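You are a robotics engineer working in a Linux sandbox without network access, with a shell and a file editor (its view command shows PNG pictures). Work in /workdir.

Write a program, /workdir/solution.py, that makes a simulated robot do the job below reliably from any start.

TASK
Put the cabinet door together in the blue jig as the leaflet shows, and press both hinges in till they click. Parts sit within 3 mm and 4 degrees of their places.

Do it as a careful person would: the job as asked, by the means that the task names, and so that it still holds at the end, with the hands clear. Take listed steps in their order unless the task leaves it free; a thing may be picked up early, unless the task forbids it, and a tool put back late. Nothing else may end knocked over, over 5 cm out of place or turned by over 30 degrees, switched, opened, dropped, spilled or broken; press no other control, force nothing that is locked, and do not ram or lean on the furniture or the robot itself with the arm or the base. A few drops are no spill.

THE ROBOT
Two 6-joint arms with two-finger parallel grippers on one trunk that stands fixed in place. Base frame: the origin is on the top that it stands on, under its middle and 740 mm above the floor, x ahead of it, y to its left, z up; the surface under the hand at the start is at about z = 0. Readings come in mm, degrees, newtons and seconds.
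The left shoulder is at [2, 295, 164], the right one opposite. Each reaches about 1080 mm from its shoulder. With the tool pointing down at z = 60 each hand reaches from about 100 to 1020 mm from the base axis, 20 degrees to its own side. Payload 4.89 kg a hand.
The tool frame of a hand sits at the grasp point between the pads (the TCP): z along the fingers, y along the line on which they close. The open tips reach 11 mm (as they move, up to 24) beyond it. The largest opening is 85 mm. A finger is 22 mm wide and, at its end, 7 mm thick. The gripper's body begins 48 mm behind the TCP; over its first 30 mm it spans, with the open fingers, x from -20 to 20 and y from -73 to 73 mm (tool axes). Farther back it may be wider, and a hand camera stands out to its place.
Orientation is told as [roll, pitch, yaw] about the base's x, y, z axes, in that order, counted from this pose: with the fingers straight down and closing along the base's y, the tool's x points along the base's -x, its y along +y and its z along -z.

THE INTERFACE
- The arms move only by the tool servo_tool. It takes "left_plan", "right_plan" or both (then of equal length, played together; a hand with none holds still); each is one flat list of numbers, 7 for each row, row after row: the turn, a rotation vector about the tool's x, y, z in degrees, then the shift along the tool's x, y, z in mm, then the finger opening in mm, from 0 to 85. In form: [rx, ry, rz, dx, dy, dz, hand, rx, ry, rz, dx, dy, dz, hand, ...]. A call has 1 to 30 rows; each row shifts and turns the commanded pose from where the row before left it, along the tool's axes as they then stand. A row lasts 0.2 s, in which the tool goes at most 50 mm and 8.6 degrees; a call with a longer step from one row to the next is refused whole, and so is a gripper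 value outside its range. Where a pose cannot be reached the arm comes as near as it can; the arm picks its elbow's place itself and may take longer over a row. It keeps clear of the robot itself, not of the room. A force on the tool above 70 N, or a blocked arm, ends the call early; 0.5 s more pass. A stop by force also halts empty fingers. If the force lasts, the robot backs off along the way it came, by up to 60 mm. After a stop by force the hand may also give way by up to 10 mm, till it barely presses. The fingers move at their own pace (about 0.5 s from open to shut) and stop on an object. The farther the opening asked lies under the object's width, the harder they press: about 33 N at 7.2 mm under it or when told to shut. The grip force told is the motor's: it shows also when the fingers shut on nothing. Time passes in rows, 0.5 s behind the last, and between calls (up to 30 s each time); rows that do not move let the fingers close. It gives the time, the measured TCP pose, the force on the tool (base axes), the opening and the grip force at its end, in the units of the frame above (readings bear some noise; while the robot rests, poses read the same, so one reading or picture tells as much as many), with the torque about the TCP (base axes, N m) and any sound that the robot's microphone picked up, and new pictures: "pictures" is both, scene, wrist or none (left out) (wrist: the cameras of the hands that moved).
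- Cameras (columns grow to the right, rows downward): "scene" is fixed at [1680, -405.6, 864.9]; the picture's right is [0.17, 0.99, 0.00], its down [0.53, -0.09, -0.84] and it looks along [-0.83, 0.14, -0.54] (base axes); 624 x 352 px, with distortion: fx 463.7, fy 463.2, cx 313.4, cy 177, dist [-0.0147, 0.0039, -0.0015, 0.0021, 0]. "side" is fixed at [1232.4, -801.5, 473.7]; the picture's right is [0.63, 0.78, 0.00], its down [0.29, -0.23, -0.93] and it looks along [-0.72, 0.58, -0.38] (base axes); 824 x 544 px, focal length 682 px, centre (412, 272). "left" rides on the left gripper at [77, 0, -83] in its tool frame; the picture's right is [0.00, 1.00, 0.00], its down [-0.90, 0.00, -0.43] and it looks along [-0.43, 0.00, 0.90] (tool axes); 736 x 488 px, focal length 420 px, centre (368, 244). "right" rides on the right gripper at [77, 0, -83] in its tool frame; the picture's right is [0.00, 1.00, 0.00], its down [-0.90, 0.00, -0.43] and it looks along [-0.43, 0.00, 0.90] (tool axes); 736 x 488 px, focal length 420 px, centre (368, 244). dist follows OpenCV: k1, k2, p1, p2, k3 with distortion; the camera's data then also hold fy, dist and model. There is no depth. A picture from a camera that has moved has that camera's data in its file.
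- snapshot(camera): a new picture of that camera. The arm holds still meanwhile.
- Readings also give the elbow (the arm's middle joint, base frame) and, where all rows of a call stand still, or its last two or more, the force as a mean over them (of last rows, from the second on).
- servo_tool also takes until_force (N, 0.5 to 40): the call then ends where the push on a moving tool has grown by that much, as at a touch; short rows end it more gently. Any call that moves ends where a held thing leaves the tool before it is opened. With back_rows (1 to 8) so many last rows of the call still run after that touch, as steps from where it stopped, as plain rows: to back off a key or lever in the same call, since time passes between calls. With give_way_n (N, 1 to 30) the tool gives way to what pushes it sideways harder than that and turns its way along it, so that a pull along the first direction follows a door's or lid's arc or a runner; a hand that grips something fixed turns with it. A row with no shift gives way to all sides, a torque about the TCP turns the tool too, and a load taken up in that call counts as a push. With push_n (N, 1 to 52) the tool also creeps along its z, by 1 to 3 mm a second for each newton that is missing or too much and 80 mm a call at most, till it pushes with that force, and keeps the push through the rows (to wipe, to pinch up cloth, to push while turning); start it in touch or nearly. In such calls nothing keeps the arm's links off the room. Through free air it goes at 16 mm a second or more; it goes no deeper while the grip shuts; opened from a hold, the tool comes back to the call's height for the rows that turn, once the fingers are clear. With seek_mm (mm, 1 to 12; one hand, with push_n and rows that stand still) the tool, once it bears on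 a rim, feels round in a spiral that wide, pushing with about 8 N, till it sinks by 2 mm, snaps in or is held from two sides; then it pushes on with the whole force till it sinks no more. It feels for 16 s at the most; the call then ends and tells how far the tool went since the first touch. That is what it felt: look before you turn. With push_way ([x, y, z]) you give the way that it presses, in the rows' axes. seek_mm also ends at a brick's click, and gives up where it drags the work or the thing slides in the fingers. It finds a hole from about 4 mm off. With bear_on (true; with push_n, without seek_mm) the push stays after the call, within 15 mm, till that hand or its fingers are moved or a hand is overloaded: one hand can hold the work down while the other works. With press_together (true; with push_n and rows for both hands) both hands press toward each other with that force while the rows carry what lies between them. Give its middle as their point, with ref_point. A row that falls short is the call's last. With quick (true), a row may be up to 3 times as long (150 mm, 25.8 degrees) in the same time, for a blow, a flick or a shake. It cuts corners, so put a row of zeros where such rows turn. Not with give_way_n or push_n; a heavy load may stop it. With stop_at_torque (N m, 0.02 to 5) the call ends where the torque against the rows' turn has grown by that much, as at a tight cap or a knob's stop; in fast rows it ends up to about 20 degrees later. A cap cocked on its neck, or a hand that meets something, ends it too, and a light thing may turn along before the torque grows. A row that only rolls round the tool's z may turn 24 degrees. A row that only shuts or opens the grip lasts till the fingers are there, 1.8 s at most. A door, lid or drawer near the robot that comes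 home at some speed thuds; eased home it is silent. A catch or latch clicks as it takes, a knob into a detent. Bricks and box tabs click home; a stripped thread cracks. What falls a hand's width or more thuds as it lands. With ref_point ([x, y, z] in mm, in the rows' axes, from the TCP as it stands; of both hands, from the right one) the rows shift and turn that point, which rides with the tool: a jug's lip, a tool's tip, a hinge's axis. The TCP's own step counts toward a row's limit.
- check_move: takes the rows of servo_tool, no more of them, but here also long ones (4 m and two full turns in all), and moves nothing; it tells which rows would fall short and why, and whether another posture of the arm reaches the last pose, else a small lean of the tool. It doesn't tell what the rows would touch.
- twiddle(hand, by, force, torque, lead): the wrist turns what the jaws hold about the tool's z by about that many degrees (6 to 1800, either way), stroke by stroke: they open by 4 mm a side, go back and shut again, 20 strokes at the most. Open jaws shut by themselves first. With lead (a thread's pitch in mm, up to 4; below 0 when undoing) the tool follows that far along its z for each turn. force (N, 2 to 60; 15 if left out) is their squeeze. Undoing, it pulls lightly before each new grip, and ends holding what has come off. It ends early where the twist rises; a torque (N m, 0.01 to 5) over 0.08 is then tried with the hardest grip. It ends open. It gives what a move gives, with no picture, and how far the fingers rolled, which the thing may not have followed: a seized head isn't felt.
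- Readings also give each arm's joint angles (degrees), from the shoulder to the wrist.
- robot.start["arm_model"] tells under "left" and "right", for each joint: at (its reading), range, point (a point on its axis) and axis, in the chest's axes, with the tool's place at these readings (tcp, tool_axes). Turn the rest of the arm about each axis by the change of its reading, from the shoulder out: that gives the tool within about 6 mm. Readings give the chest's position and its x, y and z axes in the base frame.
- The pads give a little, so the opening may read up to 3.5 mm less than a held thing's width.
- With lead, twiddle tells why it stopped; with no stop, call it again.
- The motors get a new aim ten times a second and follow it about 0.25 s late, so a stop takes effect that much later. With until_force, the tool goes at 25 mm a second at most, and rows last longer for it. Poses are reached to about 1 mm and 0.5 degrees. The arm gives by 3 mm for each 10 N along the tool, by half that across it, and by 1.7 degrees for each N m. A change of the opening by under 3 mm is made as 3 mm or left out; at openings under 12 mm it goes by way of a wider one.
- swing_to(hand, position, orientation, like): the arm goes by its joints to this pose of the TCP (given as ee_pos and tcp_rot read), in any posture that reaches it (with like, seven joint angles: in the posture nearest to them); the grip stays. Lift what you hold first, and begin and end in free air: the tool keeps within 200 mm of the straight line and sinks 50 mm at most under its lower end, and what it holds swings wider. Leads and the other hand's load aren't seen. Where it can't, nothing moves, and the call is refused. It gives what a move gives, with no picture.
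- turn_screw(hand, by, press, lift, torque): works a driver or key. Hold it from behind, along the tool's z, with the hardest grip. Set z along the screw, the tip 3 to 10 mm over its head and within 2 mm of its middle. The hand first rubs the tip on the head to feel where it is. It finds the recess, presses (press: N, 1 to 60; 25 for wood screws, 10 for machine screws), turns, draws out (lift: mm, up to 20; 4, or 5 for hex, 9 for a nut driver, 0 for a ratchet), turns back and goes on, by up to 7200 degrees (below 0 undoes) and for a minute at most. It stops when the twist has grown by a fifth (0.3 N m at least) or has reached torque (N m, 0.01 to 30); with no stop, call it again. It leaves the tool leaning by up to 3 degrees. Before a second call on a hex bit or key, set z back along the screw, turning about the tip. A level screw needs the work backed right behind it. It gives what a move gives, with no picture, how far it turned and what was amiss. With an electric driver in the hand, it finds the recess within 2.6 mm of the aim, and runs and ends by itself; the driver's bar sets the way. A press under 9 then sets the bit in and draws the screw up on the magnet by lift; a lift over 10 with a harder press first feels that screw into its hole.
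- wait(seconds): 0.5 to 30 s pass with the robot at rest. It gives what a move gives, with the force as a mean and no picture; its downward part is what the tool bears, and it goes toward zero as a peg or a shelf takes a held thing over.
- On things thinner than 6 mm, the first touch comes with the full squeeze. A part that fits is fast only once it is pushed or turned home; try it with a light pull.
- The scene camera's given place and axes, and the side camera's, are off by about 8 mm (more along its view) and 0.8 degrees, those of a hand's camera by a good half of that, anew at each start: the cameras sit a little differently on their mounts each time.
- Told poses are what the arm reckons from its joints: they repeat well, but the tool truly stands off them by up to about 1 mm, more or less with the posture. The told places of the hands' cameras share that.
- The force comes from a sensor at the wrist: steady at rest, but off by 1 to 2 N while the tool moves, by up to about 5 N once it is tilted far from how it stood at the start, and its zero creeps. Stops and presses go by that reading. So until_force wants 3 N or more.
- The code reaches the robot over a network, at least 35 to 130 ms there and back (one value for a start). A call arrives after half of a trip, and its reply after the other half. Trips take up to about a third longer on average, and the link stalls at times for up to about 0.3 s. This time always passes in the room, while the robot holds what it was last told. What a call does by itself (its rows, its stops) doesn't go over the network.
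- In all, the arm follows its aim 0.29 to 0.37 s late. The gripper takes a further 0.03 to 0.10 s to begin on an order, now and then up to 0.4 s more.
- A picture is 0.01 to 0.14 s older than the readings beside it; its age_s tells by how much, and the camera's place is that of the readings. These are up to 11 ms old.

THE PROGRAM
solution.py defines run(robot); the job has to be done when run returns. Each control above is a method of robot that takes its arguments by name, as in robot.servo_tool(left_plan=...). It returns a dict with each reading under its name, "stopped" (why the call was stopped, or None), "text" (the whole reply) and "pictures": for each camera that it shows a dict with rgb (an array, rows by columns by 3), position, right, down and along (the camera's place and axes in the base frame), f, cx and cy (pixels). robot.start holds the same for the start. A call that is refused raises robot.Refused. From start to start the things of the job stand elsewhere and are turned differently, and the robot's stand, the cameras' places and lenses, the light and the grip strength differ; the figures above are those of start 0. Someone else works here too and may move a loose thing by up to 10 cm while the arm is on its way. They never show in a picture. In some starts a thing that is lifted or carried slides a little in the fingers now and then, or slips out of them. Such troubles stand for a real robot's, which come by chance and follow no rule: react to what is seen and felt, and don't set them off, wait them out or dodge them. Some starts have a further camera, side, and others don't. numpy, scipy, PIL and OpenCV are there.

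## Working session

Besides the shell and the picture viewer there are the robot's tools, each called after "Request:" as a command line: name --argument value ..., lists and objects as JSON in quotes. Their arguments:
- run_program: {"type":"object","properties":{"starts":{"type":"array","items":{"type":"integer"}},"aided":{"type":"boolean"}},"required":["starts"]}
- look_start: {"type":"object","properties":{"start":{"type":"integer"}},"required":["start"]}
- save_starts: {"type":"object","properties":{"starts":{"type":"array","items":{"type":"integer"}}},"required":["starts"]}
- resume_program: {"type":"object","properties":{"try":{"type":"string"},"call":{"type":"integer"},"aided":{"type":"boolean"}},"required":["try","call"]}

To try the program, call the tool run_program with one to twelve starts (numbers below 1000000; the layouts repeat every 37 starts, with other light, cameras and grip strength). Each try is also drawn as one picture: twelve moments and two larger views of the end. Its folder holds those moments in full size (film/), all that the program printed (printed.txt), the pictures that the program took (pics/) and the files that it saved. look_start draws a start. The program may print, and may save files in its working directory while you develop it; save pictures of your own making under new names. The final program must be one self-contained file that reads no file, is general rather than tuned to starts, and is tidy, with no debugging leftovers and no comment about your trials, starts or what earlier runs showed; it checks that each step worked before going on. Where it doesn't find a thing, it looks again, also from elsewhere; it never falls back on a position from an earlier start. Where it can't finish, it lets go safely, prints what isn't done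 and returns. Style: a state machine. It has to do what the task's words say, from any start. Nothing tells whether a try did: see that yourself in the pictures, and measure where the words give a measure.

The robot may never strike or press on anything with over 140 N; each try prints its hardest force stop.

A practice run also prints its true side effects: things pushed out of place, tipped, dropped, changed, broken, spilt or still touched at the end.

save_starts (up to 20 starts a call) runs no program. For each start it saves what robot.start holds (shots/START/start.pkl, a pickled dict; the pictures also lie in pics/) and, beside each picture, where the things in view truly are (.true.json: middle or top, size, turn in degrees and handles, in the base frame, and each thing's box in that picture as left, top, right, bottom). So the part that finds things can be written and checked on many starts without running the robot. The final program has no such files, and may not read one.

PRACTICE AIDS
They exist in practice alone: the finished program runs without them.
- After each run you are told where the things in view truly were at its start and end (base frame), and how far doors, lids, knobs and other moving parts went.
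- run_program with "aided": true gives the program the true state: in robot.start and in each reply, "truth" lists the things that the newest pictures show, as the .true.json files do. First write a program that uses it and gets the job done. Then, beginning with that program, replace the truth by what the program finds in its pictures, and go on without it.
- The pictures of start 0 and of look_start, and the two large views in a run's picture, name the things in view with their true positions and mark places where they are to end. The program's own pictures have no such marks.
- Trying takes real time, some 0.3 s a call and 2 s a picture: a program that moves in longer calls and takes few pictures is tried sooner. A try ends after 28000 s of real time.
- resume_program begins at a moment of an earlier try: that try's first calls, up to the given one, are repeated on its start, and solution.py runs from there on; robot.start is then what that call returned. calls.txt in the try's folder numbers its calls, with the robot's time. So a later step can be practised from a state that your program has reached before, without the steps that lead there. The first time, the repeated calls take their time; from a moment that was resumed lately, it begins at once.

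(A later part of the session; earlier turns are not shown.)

```bash
cd /workdir; cat src/p7_job.py
```

```text
# ---------------------------------------------------------------- the job

class Place:
    """Where a part belongs (kit frame), and how it gets there.

    It goes by two gates (offsets), and from the second one along its way, this much aside,
    through the mouths: each lies so far from home, and is narrow along an axis.
    """

    def __init__(self, kind, T, gates, mouths, way=-Z, aside=(0, 0, 0)):
        self.kind, self.pose, self.gates, self.mouths, self.way = kind, T, np.array(gates, float), mouths, way
        self.hover = aside + way * (self.gates[-1] @ way)
        self.short = 1.5 * (kind == 'hinge')        # a hinge stands proud till it is pressed
        self.part, self.clicked = None, False


ALIKE = {kind: [np.eye(4)] + [turn(axis, 180) for axis in turns] for kind, turns in     # turns that change nothing
         {'plain stile': [Z], 'bored stile': [], 'rail': [X], 'panel': [X, Y, Z], 'hinge': []}.items()}
SETTLED = np.array([1.0] * 3 + [0.6] * 3)
SLANT = 1.5         # the panel goes into the rails' grooves slanted, one corner after the other
CORNER_LEAD = 101.5 * np.sin(np.radians(SLANT))
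# Views: the hand, its eye, what it looks at, and the picture's downward direction (kit frame).
ANY_WAY = np.zeros(3)
OVERVIEW = [('left', (450, -30, 400), (370, -30, 0), X), ('left', (190, -230, 400), (200, -70, 30), -Y),
            ('left', (30, -300, 350), (0, -100, 30), ANY_WAY),
            ('left', (340, -130, 430), (340, -100, 0), -Y), ('left', (330, 60, 400), (320, 30, 0), -Y),
            ('right', (-40, -70, 470), (-40, -70, 0), -Y), ('right', (-270, -90, 420), (-320, -110, 0), -Y),
            ('right', (-330, -90, 400), (-370, -50, 0), -X), ('right', (60, -40, 470), (30, -20, 0), X - Y)]
DOOR_VIEWS = [('left', (170, -180, 330), (10, 40, 160), -Z), ('right', (-120, -150, 400), (-10, 40, 170), -Z)]


class Job:
    """The state machine: each state does one thing and names the next one."""

    def __init__(self, robot):
        self.cell = Cell(robot)
        self.cell.parts = [Thing(kind) for kind in ('panel', 'plain stile', 'plain stile', 'rail', 'rail', 'hinge', 'hinge')]
        self.worker = self.cell.arms['right']
        self.lower = Place('plain stile', shift(0, DOOR_Y, 52.5), [(0, -24, 128), (0, -3, 106)],
                           [(96, X), (27, Y)], aside=(0, -0.8, 0))
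        self.rails = [Place('rail', shift(s * 121.5, DOOR_Y, 134) @ turn(Z, 90 - 90 * s),
                            [(-s * 30, -10, 40), (-s * 1.5, -1.5, 13)], [(8.6, Y)], aside=(s * 0.4, 0, 0)) for s in SIDES]
        self.panel = Place('panel', shift(0, DOOR_Y, 133), [(0, -22, 150), (0, 0, 130.5)],
                           [(124.2, X), (115.5, Y), (9.5, Y)])
        self.upper = Place('bored stile', shift(0, DOOR_Y, 215.5), [(0, -26, 36), (0, -1.5, 13)], [(8.6, Y)])
        self.hinges = [Place('hinge', axes(-Y, Z, (s * BORE_X, DOOR_Y - 9.5, 215.5 + BORE_Z)),
                             [(0, -45, 0), (0, -15.5, 0)], [(11.5, X)], Y) for s in SIDES]
        self.leaflet = [[self.lower], self.rails, [self.panel], [self.upper], self.hinges]
        # To be taken anew, a rail can stand midway in the stile's groove, and the panel in its clips.
        self.clips = Place('panel', PANEL_CLIPS, [(0, 0, 50), (0, 0, 27)], [(22, Y)])
        self.stands = [self.clips] + [Place('rail', shift(0, DOOR_Y, 134) @ turn(Z, yaw), [(0, -10, 40), (0, 0, 13)],
                                            [(8.6, Y)]) for yaw in (0, 180)]
        self.part = self.target = self.place = None     # the part at hand, its place, and where it goes now
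        self.grip = self.then = self.origin = None      # how it is held, the state after its carrying, where it lay
        self.alike, self.trail = np.eye(4), []          # which way round it goes in, and the tool poses on its way
        self.plans, self.setbacks, self.in_doubt = collections.Counter(), 0, True

    def run(self):
        state, troubles = self.survey, 0
        for _ in range(400):
            note('STATE', state.__name__, self.cell.readings['time_s'], CALLS[0]), dump(self, state.__name__)  #D
            try:
                state = state()
            except Trouble as trouble:
                print(f'{state.__name__}: {trouble}')
                state, troubles = self.recover, troubles + 1
            if state is None or troubles > MOST_TROUBLES:
                break
        self.finish()

    def again(self, state, reason):
        """Names a state to go back to, but only a few times in a row."""
        self.setbacks += 1
        note('again', reason)  #D
        if self.setbacks > 4:
            raise Trouble(reason)
        return state

    # ---- what is known

    @property
    def watcher(self):
        return self.worker.mate

    @property
    def places(self):
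        return sum(self.leaflet, [])

    @property
    def fitted(self):
        return [place.part for place in self.places if place.part]

    def loose(self, kind=None):
        return [p for p in self.cell.parts if p not in self.fitted and kind in (None, p.kind)]

    def goal(self, place):
        """The pose for a place, taking in how the parts stand that it joins."""
        kit = self.cell.kit.pose
        if place in self.hinges and self.upper.part:
            return self.upper.part.pose @ inv(self.upper.pose) @ place.pose
        if place.kind == 'rail' and self.lower.part:
            stile = inv(kit) @ self.lower.part.pose
            aside = stile[1, 3] + stile[1, 0] / stile[0, 0] * place.pose[0, 3] - DOOR_Y
            return kit @ shift(0, aside, 0) @ place.pose
        if place in (self.panel, self.upper) and all(rail.part for rail in self.rails):
            left, right = (moved(inv(kit) @ rail.part.pose, np.array([[-19, 0, 57.0]]))[0] for rail in self.rails)
            middle, yaw = (left + right) / 2, np.degrees(np.arctan2(*(right - left)[1::-1]))
            return kit @ shift(middle[0] * (place is self.panel), middle[1], place.pose[2, 3]) @ turn(Z, yaw)
        return kit @ place.pose

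    def goals(self, place):
        gates = place.gates @ self.cell.kit.pose[:3, :3].T
        return [(self.goal(place) @ alike, gates) for alike in ALIKE[place.kind]]

    def nearest_alike(self, part, place):
        return min(ALIKE[part.kind], key=lambda alike: gap(self.goal(place) @ alike, part.pose)[1])

    def sits(self, part, place, within=2.3):
        """Whether the part is in this place, by default with a margin to what the task allows."""
        T = self.goal(place) if place in self.hinges else self.cell.kit.pose @ place.pose
        distance, angle = gap(T @ self.nearest_alike(part, place), part.pose)
        return distance < within + 2 * place.short and angle < 1.3 * within + 2 * place.short

    @property
    def home(self):
        """The held part's pose where it is going."""
        return self.goal(self.place) @ self.alike

    @property
    def front(self):
        """The held part's corners that go in first, in its own frame."""
        corners = self.part.shape.corners
        depth = moved(inv(self.cell.kit.pose) @ self.home, corners) @ self.place.way
        return corners[depth > depth.max() - 3]

    @property
    def offset(self):
        """How far the held part's front is from home (kit frame)."""
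        return (moved(self.part.pose, self.front) - moved(self.home, self.front)).mean(0) @ self.cell.kit.pose[:3, :3]

    def tool_at(self, offset, slant=0):
        """The tool's pose that puts the held part at this offset from home, slanted about its front."""
        pivot = pose(self.cell.kit.pose[:3, :3], moved(self.home, self.front).mean(0))
        return pivot @ shift(offset) @ turn(Y, slant) @ inv(pivot) @ self.home @ inv(self.worker.grasp)

    def off(self):  #D
        step = to_step(inv(self.home) @ self.part.pose)[3:]  #D
        return np.r_[self.offset, step @ (inv(self.cell.kit.pose) @ self.home)[:3, :3].T]  #D
  #D
    @property
    def top_offset(self):
        """How far the bored stile stands along the jig from its place."""
        return (inv(self.cell.kit.pose) @ self.upper.part.pose)[0, 3]

    def move_top(self, change):
        """Notes that the bored stile has moved, and the hinges with it."""
        for place in (self.upper, *self.hinges):
            if place.part:
                place.part.pose = change @ place.part.pose

    def lying_in(self, poses, shape, depth, but):
        """A loose part that a shape at one of these poses would enter by more than this depth."""
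        points = moved(np.array(poses), shape.skin)
        return next((p for p in self.loose() if p is not but and p.solids.distance(points).min() < -depth), None)

    def lying_on(self, part):
        return self.lying_in([shift(0, 0, h) @ part.pose for h in (8, 16, 28)], part.shape, 3, part)

    # ---- looking

    def look_round(self, wishes):
        views = []
        for hand, *where in wishes:
            self.cell.park(self.cell.arms[hand].mate)
            views.append(self.cell.look_from(self.cell.arms[hand], *map(np.array, where)))
        return [view for view in views if view]

    def further_views(self):
        """Views from new places: all over the board if a part is missing, or else at the stiles' faces."""
        if all(part.pose is not None for part in self.cell.parts):
            stiles = [inv(self.cell.kit.pose) @ stile.pose for stile in self.loose('plain stile')]
            sights = [(T[:3, 3], s * 170 * T[:3, 1] * (1, 1, 0)) for T in stiles for s in SIDES]
        else:
            sights = [((x, RNG.uniform(-150, 150), 0), RNG.normal(0, 70, 3) * (1, 1, 0)) for x in np.linspace(450, -450, 6)]
        return [(HANDS[int(at[0] < 0)], at + aside + 340 * Z, at, ANY_WAY) for at, aside in sights]

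    def is_there(self, part, views):
        """Whether new pictures show the part where it is thought to be, or can't show it."""
        cell, seen = self.cell, Thing(part.kind, part.pose, 2.5 * SETTLED)
        others = cell.things([part])
        align(views, [seen], [10, 8, 6, 4, 3, 3], hiding=others, wobble=len(views) == 1)
        clues = [Clues(view, cell.kit, others[1:], part.middle) for view in views]
        credible = is_credible(seen, clues, others, 3)
        part.support = seen.support
        note('there', part.kind, seen.support, seen.seen, seen.cover, to_step(inv(part.pose) @ seen.pose))  #D
        if not credible: shot(cell, views[:3], 'there', seen)  #D
        return credible or seen.seen < 60

    def fit_door(self, views, held=()):
        """Fits the jig and the parts in it to new pictures."""
        cell = self.cell
        for part in self.fitted:
            part.slack = SETTLED * ([0.05, 1, 1, 1, 1, 1] if part is self.lower.part else 1)
        if self.upper.part:
            stile = self.upper.part
            slid = likeliest(stile, stile.pose @ shift(np.outer(range(-9, 10, 3), X)), views, cell.things([stile]))
            self.move_top(slid @ inv(stile.pose))
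        things = [cell.kit, *self.fitted, *held]
        align(views, things, [5, 4, 4, 3, 3, 2, 2], hiding=cell.things(things)[1:], wobble=True)

    def review_door(self, views):
        """Strikes off the parts that have left their places, from the top down to the first that bears."""
        self.fit_door(views)
        for step in self.leaflet[::-1]:
            for place in step:
                if place.part and not (self.sits(place.part, place) and self.is_there(place.part, views)):
                    place.part, place.clicked = None, False
            if any(place.part for place in step):
                return

    def find_parts(self, views):
        """Finds the loose parts, first where they were and then anywhere; gives those that aren't found."""
        cell = self.cell
        for finder in (refit, search):
            for part in self.loose():
                if (part.pose is None) == (finder is search):
                    found = finder(part if finder is refit else part.kind, views, cell.kit, cell.things([part])[1:])
                    part.pose = found.pose if found else None
        missing = [f'a {part.kind}' for part in cell.parts if part.pose is None]
        if not missing and len(self.loose('plain stile')) == 2 and not self.find_bores(views):
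            return ['the bores']
        return missing

    def find_bores(self, views):
        cell, guesses = self.cell, []
        for stile, axis in itertools.product(self.loose('plain stile'), (X, Y)):
            plain = judged('plain stile', stile.pose, views, cell.things([stile]))
            bored = judged('bored stile', stile.pose @ turn(axis, 180), views, cell.things([stile]))
            guesses.append((bored.evidence - plain.evidence, stile, bored))
        note('bores', np.array([g[0] for g in guesses]))  #D
        (second, *_), (gain, stile, bored) = sorted(guesses, key=lambda guess: guess[0])[-2:]
        if gain > second + 20:
            cell.parts[cell.parts.index(stile)] = bored
        return gain > second + 20

    def measure(self, count, focus=None, ahead=()):
        """Measures the held part against the jig and the parts in it, from the hand and from aside.

        ahead are the tool poses that the watching arm has to leave free.
        """
        cell, arm, part = self.cell, self.worker, self.part
        part.slack = np.array([6, 6, 6, 2, 2, 2.0])
        part.slack[self.grip.axis::3] = 1.5, 5
        others, expected = cell.things([part]), Thing(part.kind, part.pose)
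        own, views = cell.view(arm.hand), [] if self.watcher.is_parked else [cell.view(self.watcher.hand)]

        shifts = shift(np.vstack([np.zeros(3)] + [d * np.delete(np.eye(3), self.grip.axis, 0) for d in (-4, -2, 2, 4)]))
        for count in (count, 1, 2):
            with arm.supposed(arm.tool, *ahead):
                views += cell.look_at(self.watcher, part, count, focus, 0.1, views)
            self.fit_door([own, *views], [part])
            if judged(part.kind, part.pose, views, others).support < 0.8:
                note('weak')  #D
                slid = slid_poses(expected, arm.tool, [own, *views], cell.kit, others[1:])
                part.pose = likeliest(part, [part.pose, *slid], [own, *views], others)
            before = part.pose  #D
            part.pose = likeliest(part, part.pose @ shifts, [own, *views], others)
            note('jitter', to_step(inv(before) @ part.pose))  #D
            self.fit_door([own, *views], [part])
            best = judged(part.kind, part.pose, views, others)
            note('measured', to_step(inv(expected.pose) @ part.pose), 'sup', best.support, int(best.seen), 'kit', cell.kit.support, np.array([p.support for p in self.fitted]), np.array([int(p.seen) for p in self.fitted]))  #D
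            shot(cell, [own, *views], 'measure', part)  #D
            if best.support > 0.62 and best.seen > 30:
                break
        else:
            raise Trouble(f'the {part.kind} is not made out in the hand')
        arm.grasp = inv(arm.tool) @ part.pose
        if any(other.seen > 120 and other.support < 0.4 for other in self.fitted if other.kind != 'hinge'):
< truncated lines 281-441 >
...   cell, part = self.cell, self.part
        views, known = cell.look_at(self.worker, part, 2), cell.things([part])[1:]
        found = views and refit(part, views, cell.kit, known)
        shot(cell, views, 'locate', found or part)  #D
        if found:
            part.pose = found.pose
            tell(cell, found)  #D
            return self.plan
        found = views and search(part.kind, views[-1:], cell.kit, known, part.middle)
        if not found:
            raise Trouble(f'the {part.kind} is not where it was')
        part.pose = found.pose
        tell(cell, found)  #D
        return self.again(self.locate, f'the {part.kind} is not made out')

    def plan(self):
        """Finds a grip that brings the part to its place, or else to where it can be taken for that."""
        cell, part = self.cell, self.part
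        self.plans[part] += 1
        whim = 0.25 * max(self.plans[part] - 2, 0)      # so that a grip that fails isn't picked for ever
        square = [grips.but(merits=RNG.normal(grips.merits, whim)) for grips in GRIPS[part.kind]]
        if self.pick(square) or self.pick(askew(cell, part, square)):
            self.origin = part.pose
            cell.park(self.watcher)
            return self.take
        neighbour = self.target and self.lying_in([part.pose], part.shape, -35, part)
        if not neighbour or self.plans[part] % 2:
            return self.drag
        self.part, self.target = neighbour, None
        return self.locate

    def drag(self):
        """Draws a part for which there is no grip to a better place."""
        cell, part = self.cell, self.part
        for arm in (self.worker, self.watcher):
            with arm.alone():
                found = dragging(cell, arm, part)
            if found:
                break
        else:
            raise Trouble(f'no grip is found for the {part.kind}')
        (tool, pull), self.worker = found, arm
        note('drag', arm.hand, to_step(inv(cell.kit.pose) @ tool), pull @ cell.kit.pose[:3, :3])  #D
        cell.park(self.watcher)
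        arm.grip(0)
        arm.travel(tool @ shift(0, 0, -BACKING[-1]))
        if arm.feel(tool, 5, 3) and not arm.feel(shift(0, 0, -10) @ tool, 4, 1):
            note('touch', to_step(inv(tool) @ arm.tool), arm.felt[0])  #D
            arm.slide(shift(pull) @ arm.aim, 3, push_n=6, push_way=(-arm.aim[2, :3]).tolist())
            note('dragged', arm.stopped, (arm.tool[:3, 3] - tool[:3, 3]) @ cell.kit.pose[:3, :3], arm.felt[0])  #D
            part.pose = shift(pull) @ part.pose
        arm.aim = arm.tool
        arm.feel(shift(0, 0, 60) @ arm.aim, 10, 5)
        arm.grip(60)
        return self.again(self.locate, f'the {part.kind} does not come into the open')

    def pick(self, choice):
        """Settles on the best thing to do with one of these grips, and on the hand for it; tells whether there is any."""
        cell, part, takings = self.cell, self.part, {}
        for self.place, self.then, able, goals in self.options():
            for arm in (self.worker, self.watcher):
                with arm.alone():
                    if arm not in takings:
                        takings[arm] = takeable(cell, arm, part, choice)
                    self.grip = takings[arm] and first_feasible(cell, arm, part, able(cell, arm, part, takings[arm], goals))
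                if self.grip:
                    grip = self.grip  #D
                    note('plan', arm.hand, self.then.__name__, grip.merits, grip.openings, grip.tools[:3, 3], grip.tools[:3, 2], grip.tools[:3, 0], to_step(inv(cell.kit.pose) @ grip.goal[0]), to_step(grip.lean)[3:])  #D
                    self.worker = arm
                    return True
        return False

    def options(self):
        """What can be done with the part, the best first: its next place, the state after its
        carrying, the function that picks the grips for that, and the goals that this is given."""
        part = self.part
        goals = self.goals(self.target) if self.target else []
        stands = [s for s in self.stands if s.kind == part.kind and gap(part.pose, self.goal(s))[0] > 10]
        for place in [self.target, *stands] if self.target else stands * (part.kind == 'panel'):
            yield place, self.line_up, placeable, self.goals(place)
        yield None, self.lay_down, layable, goals
        yield self.target, self.hand_over, passable, goals

    def take(self):
        cell, arm, part = self.cell, self.worker, self.part
        tool, *way = self.grip.way(part)
        arm.grip(self.grip.openings)
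        arm.travel(tool @ shift(0, 0, -BACKING[-1]))
        if not self.is_there(part, [cell.view(arm.hand)]):
            return self.retake(f'the {part.kind} has moved')
        if not arm.feel(tool, 8, 3) or not (self.is_there(part, [cell.view(arm.hand)]) or part.support > 0.4):
            note('not arrived', arm.stopped, to_step(inv(tool) @ arm.tool))  #D
            arm.slide(tool @ shift(0, 0, -BACKING[-1]))
            return self.retake(f'the fingers do not get round the {part.kind}')
        arm.settle(tool)
        for tool in way:
            arm.feel(tool, 8, 3)
            note('scoop', arm.stopped, arm.reading('ft_force'))  #D
        arm.grip(0)
        note('gripped', arm.opening, arm.reading('ft_force'), to_step(inv(tool) @ arm.tool))  #D
        if abs(arm.opening + 1 - self.grip.width) > 3:
            arm.grip(max(self.grip.openings, arm.opening + 6))
            arm.withdraw()
            return self.retake(f'the fingers do not close on the {part.kind}')
        arm.held, arm.grasp, arm.width = part, inv(arm.tool) @ part.pose @ self.grip.lean, arm.opening
        if self.watcher.held:
            self.watcher.let_go()
            cell.park(self.watcher)
        elif not arm.feel(shift(0, 0, LIFT) @ arm.aim, 20, 4):
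            arm.slide(tool, 3)
            arm.let_go()
            raise Trouble(f'the {part.kind} does not come free')
        return self.carry

    def retake(self, reason):
        """The state with which a failed taking begins again."""
        if not self.watcher.held:
            return self.again(self.locate, reason)
        self.swap()
        return self.again(self.hand_over, reason)

    def carry(self):
        T, gates = self.grip.goal
        self.worker.travel(shift(gates[0]) @ T @ inv(self.worker.grasp))
        self.setbacks = 0
        return self.then

    def hand_over(self):
        """The watching hand takes the part from the working one, and goes on with it."""
        self.measure(2)
        self.worker.settle(self.grip.goal[0] @ inv(self.worker.grasp))
        self.swap()
        self.then = self.line_up
        return self.take

    def lay_down(self):
        arm = self.worker
        arm.feel(shift(0, 0, -LIFT - 8) @ arm.aim, 4, 3)
        note('laid', to_step(inv(self.grip.goal[0]) @ self.part.pose), arm.stopped)  #D
        arm.let_go()
        self.part.pose = self.grip.goal[0]
        return self.choose

    def line_up(self):
        """Takes the part through the gates, and measures it at each."""
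        cell, arm, part, place = self.cell, self.worker, self.part, self.place
        self.alike = self.nearest_alike(part, place)
        for offsets in (place.gates, [place.hover]):
            stations = [self.tool_at(offset) for offset in (*place.gates, np.zeros(3))]
            self.measure(1, self.front, [*stations[1:], stations[-1] @ shift(0, 0, -BACKING[-1])])
            with arm.alone():
                stations = [self.tool_at(offset)[None] for offset in (*place.gates, np.zeros(3))]
                if room(cell.space(arm, None, [part], NO_LOAD), stations, -1.5, 0)[0] < -1.5:
                    raise Trouble(f'the {part.kind} has slid too far in the fingers')
            if not self.trail:
                arm.tare()
            for offset in offsets:
                if not arm.feel(self.tool_at(offset), 5, 3):
                    self.retrace()
                    return self.again(self.line_up, f'the {part.kind} meets something on its way')
                self.trail.append(arm.aim)
            note('gate', self.off())  #D
        return self.insert

    def insert(self):
        arm, place, R = self.worker, self.place, self.cell.kit.pose[:3, :3]
        slant = SLANT * (place is self.panel)
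        narrow = X if place in (self.lower, *self.hinges) else Y
        arm.steer(self.tool_at(place.hover, slant), moved(arm.grasp, self.front).mean(0), R @ narrow)
        note('steered', self.off())  #D
        self.trail.append(arm.aim)
        if place is self.lower:
            self.thread()
        is_in = not slant or self.lead(108.5, True)
        if slant and is_in:
            self.trail.append(arm.aim)
            arm.nudge(self.tool_at(self.offset) @ inv(self.tool_at(self.offset, slant)))
        if not (is_in and self.lead(place.short)):
            self.retrace()
            return self.again(self.line_up, f'the {self.part.kind} does not go home')
        self.trail = []
        return self.release

    def release(self):
        """Lets go of the part, and looks whether it stays."""
        cell, part, place = self.cell, self.part, self.place
        unguided = ~np.any([place.way, *(axis for _, axis in place.mouths)], 0)
        part.pose = shift(cell.kit.pose[:3, :3] @ (unguided * self.offset - place.short * place.way)) @ self.goal(place)
        part.slack, place.part = SETTLED, part if place is self.target else None
        self.alike = np.eye(4)  #D
        self.worker.let_go()
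        views = [cell.view(hand) for hand in HANDS]
        self.fit_door(views, [] if place.part else [part])
        note('released', self.off(), part.support)  #D
        shot(self.cell, views, 'released', self.part)  #D
        if part.support < 0.5 or not self.sits(part, place):
            raise Trouble(f'the {part.kind} has not stayed in its place')
        cell.park(self.watcher)
        return self.choose if place.part or self.in_doubt or not self.target else self.locate

    def press(self):
        """Squeezes a hinge's wing and the stile between the fingers till the hinge clicks."""
        cell, arm = self.cell, self.worker
        place = next(place for place in self.hinges if place.part and not place.clicked)
        tools = pliers(cell, arm, place.part, self.goal(place))
        if not len(tools):
            raise Trouble('the fingers do not get at the hinge')
        tool = tools[self.setbacks % len(tools)]
        arm.grip(PLIERS_OPENING)
        arm.travel(tool @ shift(0, 0, -BACKING[-1]))
        if arm.feel(tool, 6, 3):
            arm.tare()
            for opening in (24, 20, 0, 0):
                arm.grip(opening)
                arm.nudge(shift(tool[:3, 1] * (arm.felt[0] @ tool[:3, 1]) / 8))
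                note('squeeze', arm.opening, arm.reading('gripper_force'), arm.felt[0], cell.clicks)  #D
            place.clicked = cell.clicks > sum(hinge.clicked for hinge in self.hinges)
            arm.grip(PLIERS_OPENING)
        arm.withdraw()
        if not place.clicked:
            return self.again(self.press, 'the hinge does not click')
        place.part.pose = self.goal(place)
        return self.choose

    def check(self):
        """Looks at the finished door."""
        views = self.look_round(DOOR_VIEWS)
        self.review_door(views)
        shot(self.cell, views, 'check')  #D
        [tell(self.cell, p) for p in self.cell.parts]  #D
        if self.loose():
            raise Trouble('the door is not as it should be')
        if abs(self.top_offset) > 1.5:
            return self.again(self.centre, 'the bored stile stands off the middle')
        return None

    def centre(self):
        """Slides the bored stile along the tenons to the middle of the door."""
        cell, arm, stile = self.cell, self.worker, self.upper.part
        cell.park(self.watcher)
        grips = ranked(takeable(cell, arm, stile, GRIPS[stile.kind][:1]))
        if not grips:
            raise Trouble('the fingers do not get at the bored stile')
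        tool, change = stile.pose @ grips[0].tools, shift(-self.top_offset * cell.kit.pose[:3, 0])
        arm.grip(grips[0].openings)
        arm.travel(tool @ shift(0, 0, -BACKING[-1]))
        if arm.feel(tool, 8, 3):
            arm.settle(tool)
            arm.grip(0)
            arm.nudge(change)
            note('centred', self.top_offset, arm.felt[0])  #D
            self.move_top(change)
        arm.let_go()
        return self.check

    def recover(self):
        """After a step that went wrong: frees the hands, so that everything can be looked at anew."""
        cell, self.in_doubt = self.cell, True
        if self.watcher.held:
            self.swap()
        for arm in (self.watcher, self.worker):
            if not arm.held and cell.space(arm).clearance(arm.joints)[0] < 15:
                arm.grip(arm.opening + 14)
                arm.withdraw()
        with contextlib.suppress(Trouble):
            cell.park(self.watcher)
        if not self.worker.held:
            self.trail = []
            return self.survey
        self.retrace()
        return self.set_aside

    def set_aside(self):
        """Finds a way to be rid of the held part: to put it down, to hand it over, or to put it back."""
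        cell, arm, part = self.cell, self.worker, self.part
        held = [Grips(self.grip.axis, arm.width, inv(arm.grasp)[None], np.zeros(1), np.zeros(1))]
        options = [(self.clips, self.line_up, placeable, self.goals(self.clips))] * (part.kind == 'panel')
        options += [(None, self.lay_down, layable, []),
                    (self.target, self.hand_over, passable, self.goals(self.target) if self.target else []),
                    (None, self.lay_down, placeable, [(self.origin, [LIFT * Z])])]
        for self.place, self.then, able, goals in options:
            for self.grip in ranked(able(cell, arm, part, held, goals))[:10]:
                T, gates = self.grip.goal
                if cell.space(arm).route(arm.tool, shift(gates[0]) @ T @ self.grip.tools) is not None:
                    return self.carry
        raise Trouble(f'no place is found to put the {part.kind} down')

    def finish(self):
        """Lets go safely, takes the hands clear, and tells what is not done."""
        for arm in self.cell.arms.values():
            with contextlib.suppress(Trouble):
                if arm.held:
                    arm.feel(shift(0, 0, -arm.tool[2, 3]) @ arm.aim, 4, 4)
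                    arm.let_go()
            with contextlib.suppress(Trouble):
                self.cell.park(arm)
        for place in self.places:
            if not (place.part and self.sits(place.part, place, 3)):
                print(f'Not done: a {place.kind} is not in its place.')
            elif place in self.hinges and not place.clicked:
                print('Not done: a hinge has not clicked.')


MOST_TROUBLES = 9


def run(robot):
    Job(robot).run()
```

```bash
cd /workdir; sed -n 278,445p src/p7_job.py
```

```text
            raise Trouble(f'the {part.kind} is not made out in the hand')
        arm.grasp = inv(arm.tool) @ part.pose
        if any(other.seen > 120 and other.support < 0.4 for other in self.fitted if other.kind != 'hinge'):
            raise Trouble('a part of the door has left its place')

    # ---- leading a held part

    def thread(self):
        """Lowers the plain stile past the stops' chamfers, stepping away from each touch:
        a push on its end would turn it in the fingers."""
        arm, along = self.worker, self.cell.kit.pose[:3, 0]
        arm.nudge(shift(0, 0, 98.5 - self.offset[2]))
        arm.tare()
        for _ in range(40):
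            force = arm.felt[0] @ along
            note('thread', self.off(), arm.felt[0] @ self.cell.kit.pose[:3, :3], arm.felt[1] @ self.cell.kit.pose[:3, :3])  #D
            if abs(force) > 1.1:
                arm.nudge(shift(along * np.sign(force) * 0.7))
            elif self.offset[2] > 86:
                arm.nudge(shift(0, 0, -1))
            else:
                return

    def lead(self, stop, slanted=False):
        """Leads the held part along its way till it bears this far from home, or is a little past that.

        It yields to what guides it; where it lands on a rim, it backs off and tries beside.
        A slanted part stops at the lightest touch, and the torque tells which corner that is.
        Tells whether the part got there.
        """
        arm, place, R = self.worker, self.place, self.cell.kit.pose[:3, :3]
        depths, searches = np.array([depth for depth, _ in place.mouths]), {}
        way, left, aside, push, jams = R @ place.way, -self.offset @ place.way, np.zeros(3), 0, 0
        for _ in range(250):
            free = min(left - depth - 4 for depth in (*depths, stop) if left > depth - 8)
            if free > 5 and push < 2.5:
                arm.feel(shift(way * min(free, 25) + aside) @ arm.aim)
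            else:
                arm.nudge(shift(way * (1 if slanted or left < stop + 2 else 1.5) + aside))
            force, torque = arm.felt
            left, push = -self.offset @ place.way, -force @ way
            twist = (torque + SENSOR * np.cross(arm.tool[:3, 2], force)) @ R[:, 1]
            note('lead', self.off(), force @ R, torque @ R, twist)  #D
            if left < stop - 1.5 or (left < stop + 2 and push > 2.5):
                return True
            if slanted:
                blocked = push > 2.5 or abs(twist) > 0.12
            else:
                blocked = push > 6 or (abs(torque @ arm.tool[:3, 1]) > 0.27 and place is not self.lower)
                aside = force + way * push
                aside = np.clip((aside - np.clip(aside, -0.8, 0.8)) / 5, -0.6, 0.6)
            if blocked or arm.stopped:
                arm.nudge(shift(aside - 2.5 * way))
                corner = slanted * np.sign(twist + torque @ R[:, 1])
                misses = abs(left + corner * CORNER_LEAD - depths)
                mouth = misses.argmin()
                search = searches.setdefault((mouth, corner), self.hops(place.mouths[mouth][1]))
                jams += misses[mouth] > 4
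                if jams > 3 or (misses[mouth] <= 4 and not next(search, False)):
                    return False
        return False

    def hops(self, axis):
        """Shifts the held part to ever new places along an axis, as long as nothing is in the way."""
        arm, direction = self.worker, self.cell.kit.pose[:3, :3] @ axis
        tried = [self.offset @ axis]
        for hop in np.diff([0, 0.5, -0.5, 1, -1, 1.5, -1.5, 2, -2, 2.5, -2.5]):
            arm.nudge(shift(direction * hop))
            if abs(arm.felt[0] @ direction) > 6:
                return
            if abs(np.subtract(tried, self.offset @ axis)).min() > 0.4:
                tried.append(self.offset @ axis)
                note('hop', axis, np.array(tried))  #D
                yield True

    def retrace(self):
        """Takes the held part back the way it came, or leaves it where it sticks."""
        while self.trail:
            if not self.worker.feel(self.trail.pop(), 15, 4):
                self.trail = []
                self.worker.let_go()
                raise Trouble(f'the {self.part.kind} sticks')

    def swap(self):
        """Lets the hands change roles over a part that is being handed over."""
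        self.worker, self.grip = self.watcher, self.grip.onward.but(onward=self.grip)

    # ---- states

    def survey(self):
        """Finds the kit, fits the cameras' seats to it, and finds all parts."""
        cell, kit = self.cell, self.cell.kit
        is_first = not self.part
        if kit.pose is None:
            pictures = cell.robot.start['pictures']
            kit.pose = spot_kit([cell.view(camera, pictures[camera]) for camera in pictures if camera != 'side'])
        cell.unknown = Solids.around([box((-520, 520), (-220, 170), (0, 150)),
                                      box((-200, 200), (0, 140), (0, 250 if is_first else 300))]).at(kit.pose)
        views = self.look_round(sorted(OVERVIEW + DOOR_VIEWS * bool(self.fitted), key=lambda wish: wish[0]))
        if len(views) < 3:
            raise Trouble('the arms do not get over the board')
        if is_first:
            kit.pose = spot_kit(views)
        mounts = cell.mounts if is_first else None
        kit.slack = np.array([30, 30, 2, 0.1, 0.1, 3])
        align(views, [kit], np.repeat([16, 12, 8, 6, 5, 3, 2], 3), mounts, self.fitted, wobble=True)
        kit.slack = None
        note('kit', to_step(kit.pose), kit.support, [to_step(m) for m in cell.mounts.values()])  #D
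        if kit.support < 0.5:
            raise Trouble('the board with the jig is not found')
        self.review_door(views)
        missing = self.find_parts(views)
        for _ in range(2):
            if missing:
                note('missing', missing)  #D
                views += self.look_round(self.further_views())
                self.fit_door(views)
                missing = self.find_parts(views)
        shot(cell, views, 'survey')  #D
        if missing:
            raise Trouble(f'not found: {", ".join(missing)}')
        for part in cell.parts:
            part.slack = SETTLED
        align(views, cell.things(), [3, 3, 3, 2, 2], mounts, wobble=True)
        for place in self.places:
            for part in self.loose(place.kind):
                if not place.part and self.sits(part, place):
                    place.part, part.pose = part, part.pose @ self.nearest_alike(part, place)
        cell.unknown, self.in_doubt = None, False
        [tell(cell, p) for p in cell.parts]  #D
        return self.choose

    def choose(self):
        """Picks the next place by the leaflet and the part for it, or a part that has to make way first."""
        cell = self.cell
        self.worker, self.setbacks = cell.arms['right'], 0
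        cell.park(self.watcher)
        if self.in_doubt:
            return self.survey
        if any(place.part and not place.clicked for place in self.hinges):
            return self.press
        places = next(filter(None, ([place for place in step if not place.part] for step in self.leaflet)), None)
        if not places:
            return self.check
        parts = self.loose(places[0].kind)
        merits = np.zeros((len(parts), len(places)))
        if len(parts) > 1:
            for i, part in enumerate(parts):
                taking = takeable(cell, self.worker, part, GRIPS[part.kind])
                merits[i] = [best_merit(placeable(cell, self.worker, part, taking, self.goals(place))) for place in places]
            merits = merits * 1.1 + merits[::-1, ::-1] - [[50 * bool(self.lying_on(part))] for part in parts]
        i, k = np.unravel_index(merits.argmax(), merits.shape)
        self.part, self.target = parts[i], places[k]
        T, gates = self.goals(self.target)[0]
        way = [shift(gate) @ T for gate in [*gates, gates[-1] / 2, np.zeros(3)]]
        hindrance = self.lying_on(self.part) or self.lying_in(way, self.part.shape, -2, self.part)
        if hindrance:
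            self.part, self.target = self.lying_on(hindrance) or hindrance, None
        note('choose', self.part.kind, merits.ravel(), self.target and self.target.pose[:3, 3])  #D
        return self.locate

    def locate(self):
        """Looks closely at the part from two sides."""
        cell, part = self.cell, self.part
        views, known = cell.look_at(self.worker, part, 2), cell.things([part])[1:]
        found = views and refit(part, views, cell.kit, known)
        shot(cell, views, 'locate', found or part)  #D
        if found:
```

```bash
cd /workdir; cat src/p6_grasp.py
```

```text
# ---------------------------------------------------------------- choosing grips

def both_ways(*values):
    return sorted({s * v for v in values for s in SIDES})


STILE_PINCHES = [(1, 19, box(both_ways(0, 25, 50), (0,), both_ways(0, 5.5, 12))),
                 (2, 57, box(both_ways(0, 25, 50), both_ways(0, 3, 5.5), (0,)))]
# Per kind: the axis on which the fingers close, the width there, and places for the middle between the tips.
PINCHES = {'plain stile': STILE_PINCHES, 'bored stile': STILE_PINCHES,
           'panel': [(1, 5.6, box(both_ways(0, 35, 70, 82, 91), (0,), both_ways(0, 28, 42, 51)))],
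           'rail': [(0, 57, box((0,), both_ways(0, 5.5, 7.5), both_ways(0, 10, 18, 26, 34))),
                    (1, 19, box(both_ways(0, 8), (0,), both_ways(0, 12, 24, 34)))],
           'hinge': [(1, 15.8, box((21, 27, 38, 50), (0,), (2.8, 5.5, 13))), (0, 34, box((0,), (0,), (-1.5,)))]}
BACKING = np.array([0, 6, 14, 24, 38, 60.0])    # stations on the way to a grip
LIFT = 35.0
PLIERS_OPENING = 35.0
RESTING = {'plain stile': [Z, -Z, Y, -Y], 'bored stile': [Z, -Z, Y, -Y], 'rail': [Y, -Y], 'panel': [Y, -Y],
           'hinge': [Z - 0.3 * X]}


class Grips:
    """Ways to hold a part at one width: tool poses in the part's frame, how good each is, and how much
    of the pads' length it has on the part beyond what it needs.

    Planning adds the opening to come in with, the lean that the fingers give to the part, the shifts
    by which they get there, the goal (a pose and the gates before it), and the grip with which the
    other hand takes over there.
    """

    def __init__(self, axis, width, tools, merits, spares):
        self.axis, self.width, self.tools, self.merits, self.spares = axis, width, tools, merits, spares
        self.openings, self.lean, self.shifts = np.full(len(tools), width + 14.0), np.eye(4), np.zeros((1, 3))
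        self.goal = self.onward = None

    def way(self, part):
        """The tool poses from where the fingers get round the part to where they shut."""
        return [part.pose @ shift(aside) @ self.lean @ self.tools for aside in self.shifts]

    def but(self, **changes):
        grips = copy.copy(self)
        vars(grips).update(changes)
        return grips

    def only(self, chosen):
        return self.but(**{name: vars(self)[name][chosen] for name in ('tools', 'merits', 'spares', 'openings')})


def pinches(kind, axis, width, tips):
    """The grips that close along this axis of the part with enough of the pads on it."""
    closing, solids = np.eye(3)[axis], SHAPES[kind].solids
    level = turn(closing, np.arange(0, 360, 15)) @ axes(np.roll(closing, 1), np.roll(closing, 2))
    turned = np.concatenate([level, level @ turn(Z, 180)])
    tools = (shift(tips)[:, None] @ turned @ shift(0, 0, -tip_reach(width))).reshape(-1, 4, 4)
    pad = box(np.linspace(-10, 10, 6), (0,), tip_reach(width) - np.linspace(1, 36, 14))
    touch = np.array([solids.distance(moved(tools, pad + s * (width / 2 - 1.5) * Y)) < 0 for s in SIDES])
    area = touch.sum(2).min(0)
    spares = 0.45 * area - (8 if 'stile' in kind else 5.3)
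    balls = gripper_balls(width + 6)
    good = ((solids.distance(moved(tools, balls[:, :3])) - balls[:, 3]).min(1) > 1) & (spares > 0)
    middles = moved(tools[good], (touch.all(0)[good] @ pad / area[good, None])[:, None])[:, 0]
    slant = np.degrees(np.arccos(np.minimum(abs(tools[good, :3, 2]).max(1), 1)))
    merits = 0.7 * np.log(area[good]) - np.linalg.norm(middles, axis=1) / 35 - slant / 30
    return Grips(axis, width, tools[good], merits, spares[good])


GRIPS = {kind: [pinches(kind, *pinch) for pinch in ways] for kind, ways in PINCHES.items()}


def ranked(choice):
    """The grips one by one, the best first."""
    return sorted((grips.only(i) for grips in choice for i in range(len(grips.tools))), key=lambda grip: -grip.merits)


def best_merit(choice):
    return max([grips.merits.max() for grips in choice] + [-5])


def room(space, stations, least, spare=JOINT_SPARE):
    """The least clearance over each row's stations (tool poses); rows under least aren't followed up."""
    gaps = np.full(len(stations[0]), np.inf)
    for tools in stations:
        live = gaps >= least
        if live.any():
            gaps[live] = np.minimum(gaps[live], space.clearance(space.linkage.joints(tools[live], spare)))
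    return gaps


def backed(tools):
    return [tools @ shift(0, 0, -back) for back in BACKING]


def takeable(cell, arm, part, choice):
    """Those of the grips with which the arm can take the part where it lies; the closing tips may just touch down."""
    found = []
    for grips in choice:
        way = grips.way(part)
        shut = room(cell.space(arm, grips.width, [part], NO_LOAD), [*way, shift(0, 0, LIFT) @ way[-1]], -1.2)
        gaps, openings = np.zeros((2, len(shut)))
        for play, least in ((24, 4), (16, 2.5), (24, 2.5), (10, 1.5)):
            left = (shut >= -1.2) & (openings == 0)
            coming = room(cell.space(arm, grips.width + play, load=NO_LOAD), backed(way[0][left]), least)
            fits = np.flatnonzero(left)[coming >= least]
            gaps[fits] = np.minimum(coming[coming >= least], shut[fits] + 4)
            openings[fits] = grips.width + play
        merits = grips.merits + np.minimum(gaps, 6) / 6 - 1.5 * (shut < 0.9)
        found.append(grips.but(merits=merits, openings=openings).only(openings > 0))
    return [grips for grips in found if len(grips.tools)]


def leaning(cell, part, choice):
    """The grips, set askew by turns to which the lying part is free to give way when the fingers close."""
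    shape = part.shape
    length, upward = np.eye(3)[np.ptp(shape.corners, axis=0).argmax()], part.pose[2, :3]
    turns = np.concatenate([turn(upward, both_ways(8, 16)), turn(length, both_ways(8))])
    turns = shift(shape.middle) @ turns @ shift(-shape.middle)
    turns = shift(np.outer((shape.corners @ upward).min() - (moved(turns, shape.corners) @ upward).min(1), upward)) @ turns
    gaps = solids_of(cell.things([part])).distance(moved(shift(0, 0, 3) @ part.pose @ turns, shape.skin)).min(1)
    return [grips.but(lean=lean).only(grips.spares > grips.width * np.linalg.norm(np.cross(upward, lean[:3, :3] @ upward)))
            for lean in turns[gaps > 0] for grips in choice]


def scooping(cell, part, grips):
    """The grips on a lying panel for which a finger goes under an edge first, and tips it up on the opposite one."""
    up, corners, others = np.sign(part.pose[2, 1]) * Y, part.shape.corners, solids_of(cell.things([part]))
    found = []
    for out, angle in itertools.product((X, -X, Z, -Z), (10, 18, 26, 34)):
        pivot, edge = (corners[(corners @ (s * out - up)).argmax()] for s in SIDES)
        turns = shift(pivot) @ turn(np.cross(out, up), angle * np.array([0, 0, 0.33, 0.67, 1])) @ shift(-pivot)
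        normal, arc = turns[-1, :3, :3] @ up, moved(turns, edge[None])[:, 0]
        arc[0] -= 5.5 * normal
        if others.distance(moved(shift(0, 0, 3) @ part.pose @ turns[2:], part.shape.skin)).min() > 0:
            tips = moved(grips.tools, tip_reach(grips.width) * Z[None])[:, 0]
            inward = (grips.tools[:, :3, 2] @ out < -0.6) & ((edge - tips) @ out < 34)
            found.append(grips.but(lean=shift(12 * normal) @ turns[-1], shifts=arc - arc[-1],
                                   merits=grips.merits - angle / 30).only(inward))
    return found


def askew(cell, part, choice):
    return scooping(cell, part, *choice) if part.kind == 'panel' and abs(part.pose[2, 1]) > 0.7 else leaning(cell, part, choice)


def placeable(cell, arm, part, choice, goals):
    """Those of the grips with which the arm can bring the part to one of the goals, and leave it there."""
    found = []
    for grips, (T, gates) in itertools.product(choice, goals):
        way = [shift(gate) @ T @ grips.tools for gate in [np.zeros(3), *gates]]
        gaps = room(cell.space(arm, grips.width, [part], NO_LOAD), way, 0.5)
        live = gaps >= 0.5
        leaving = room(cell.space(arm, grips.width + 14, [part], NO_LOAD), backed(way[0][live]), 0.5)
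        gaps[live] = np.minimum(gaps[live] + 4, leaving)
        found.append(grips.but(merits=grips.merits + np.minimum(gaps, 6) / 6, goal=(T, gates)).only(gaps >= 0.5))
    return [grips for grips in found if len(grips.tools)]


def resting_poses(cell, part, count=1500):
    """Poses in which the part would lie free on the board."""
    ups = np.array(RESTING[part.kind])[RNG.integers(0, len(RESTING[part.kind]), count)]
    yaws = RNG.integers(0, 2, count) * 180 + RNG.uniform(-1, 1, count) * (6 if 'stile' in part.kind else 90)
    poses = shift(RNG.uniform((-380, -140, 0), (380, 130, 0), (count, 3))) @ turn(Z, yaws) @ inv(axes(ups, X))
    poses[:, 2, 3] = BOARD_Z - moved(poses, part.shape.corners)[..., 2].min(1)
    points = moved(poses, part.shape.feelers)
    others = solids_of(cell.things([part]))
    apart = Solids(others.faces[1:]).distance(moved(cell.kit.pose, points)).min(1)
    return cell.kit.pose @ poses[(abs(points[..., :2]) < (400, 150)).all((1, 2)) & (apart > 14)]


def layable(cell, arm, part, choice, goals=()):
    """Those of the grips with which the arm can lay the part down where it can then be taken for a goal."""
    fitting = placeable(cell, arm, part, GRIPS[part.kind], goals) if goals else GRIPS[part.kind]
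    found = []
    for T in resting_poses(cell, part)[:150]:
        laying = placeable(cell, arm, part, choice, [(T, [LIFT * Z])])
        with part.supposed(T):
            onward = laying and takeable(cell, arm, part, fitting)
        if onward:
            for grips in laying:
                grips.merits += 2 * best_merit(onward) - gap(part.pose, T)[0] / 400
            found += laying
        if len(found) > 25:
            break
    return found


def passable(cell, giver, part, choice, goals):
    """Those of the grips with which the arm can hold the part out so that the other one can take it for a goal."""
    taker = giver.mate
    with taker.alone():
        fitting = placeable(cell, taker, part, GRIPS[part.kind], goals)
    holds = ranked(choice)
    if not holds or not fitting:
        return []
    count = 3000
    holds = [holds[i] for i in RNG.integers(0, min(len(holds), 150), count)]
    poses = (shift(RNG.uniform((60, -110, 70), (380, 60, 300), (count, 3)))
             @ turn(Z, RNG.uniform(0, 360, count)) @ turn(Y, RNG.normal(0, 8, count)) @ turn(X, RNG.uniform(0, 360, count)))
    # Should the part fall, it had better fall from low down and far from the table's edge.
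    risks = poses[:, 2, 3] / 80 + np.maximum(-60 - moved(poses, part.shape.corners)[..., 1].min(1), 0) / 40
    poses = cell.kit.pose @ poses
    tools = poses @ np.array([grip.tools for grip in holds])
    gaps = room(cell.space(giver, holds[0].width + 14, [part], NO_LOAD), backed(tools)[::5], 25)
    gaps = np.minimum(gaps, solids_of(cell.things([part])).distance(moved(poses, part.shape.feelers)).min(1))
    found = []
    for i in sorted(np.flatnonzero((gaps > 25) & (tools[:, 2, 2] < -0.2)), key=risks.__getitem__)[:300]:
        with part.supposed(poses[i]), giver.supposed(tools[i]):
            taking = ranked(takeable(cell, taker, part, fitting))
        if taking:
            merit = holds[i].merits + taking[0].merits - risks[i]
            found.append(holds[i].but(merits=merit, goal=(poses[i], [np.zeros(3)]), onward=taking[0]).only(np.newaxis))
        if len(found) > 25:
            break
    return found


def dragging(cell, arm, part, count=400):
    """A way to draw a hemmed-in part into the open with the shut fingers on its top.

    It is a tool pose just over the part and the level shift to make from there, or None.
    """
    skin = moved(part.pose, part.shape.skin)
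    tops = skin[(part.shape.normals @ part.pose[2, :3] > 0.7) & (skin[:, 2] > skin[:, 2].max() - 8)]
    if not len(tops):
        return None
    tops = tops[np.argsort(np.linalg.norm(tops - part.middle, axis=1))[:len(tops) // 8 + 1]]
    tools = axes(RNG.normal(size=(count, 3)) * (0.3, 0.3, 0) - Z, RNG.normal(size=(count, 3)))
    lowest = moved(tools, box((-11, 11), (-7.3, 7.3), (tip_reach(0),)))
    tools[:, :3, 3] = RNG.choice(tops, count) + 5 * Z - lowest[np.arange(count), lowest[..., 2].argmin(1)]
    space, others = cell.space(arm, 0, [part], NO_LOAD), solids_of(cell.things([part]))
    tools = tools[room(space, [shift(0, 0, -5) @ tools, *backed(tools)], 3) >= 3]
    pulls = unit(RNG.normal(size=(count, 3)) * (1, 1, 0)) * RNG.uniform(35, 100, (count, 1))
    gaps = np.array([others.distance(skin[::3] + 3 * Z + share * pulls[:, None]).min(1) for share in np.linspace(0, 1, 6)])
    ends = moved(inv(cell.kit.pose), part.middle + pulls)
    pulls = pulls[(gaps > min(gaps[0, 0] - 0.5, 1)).all(0) & (abs(ends[:, :2]) < (390, 140)).all(1)]
    best, found = -np.inf, None
    for pull in pulls[:16]:
        gaps = room(space, [shift(share * pull - 5 * Z) @ tools for share in (1, 0.25, 0.5, 0.75)]
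                    + [shift(pull + 60 * Z) @ tools], 3)
        if (gaps >= 3).any():
            with part.supposed(shift(pull) @ part.pose):
                merit = best_merit(takeable(cell, arm, part, GRIPS[part.kind])) - np.linalg.norm(pull) / 100
            if merit > max(best, -4):
                best, found = merit, (tools[(np.minimum(gaps, 10) - 30 * tools[:, 2, 2]).argmax()], pull)
    return found


def pliers(cell, arm, hinge, seat):
    """Tool poses that put one finger on a wing of the hinge and the other behind the stile."""
    tools = []
    for (slant, x, y), s, roll in itertools.product([(30, -13, 13), (25, -18, 10), (40, -11, 15)], SIDES, (0, 180)):
        along = -turn(Z, s * slant)[:3, 0]
        tools.append(seat @ axes(along, np.cross(Z, along), (x, s * y, -8)) @ shift(0, 0, -tip_reach(21)) @ turn(Z, roll))
    tools = np.array(tools)
    return tools[room(cell.space(arm, PLIERS_OPENING, [hinge]), backed(tools), 2) >= 2]


def is_feasible(cell, arm, part, grip):
    """Whether there are free ways to the grip, and with the part from there to the first gate."""
    T, gates = grip.goal
    way = grip.way(part)
    if cell.space(arm, grip.openings).route(arm.tool, backed(way[0])[-1]) is None:
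        return False
    carrying = cell.space(arm, grip.width, [part], moved(inv(grip.tools), part.shape.feelers))
    return carrying.route(shift(0, 0, LIFT) @ way[-1], shift(gates[0]) @ T @ grip.tools) is not None


def first_feasible(cell, arm, part, choice):
    return next((grip for grip in ranked(choice)[:20] if is_feasible(cell, arm, part, grip)), None)
```

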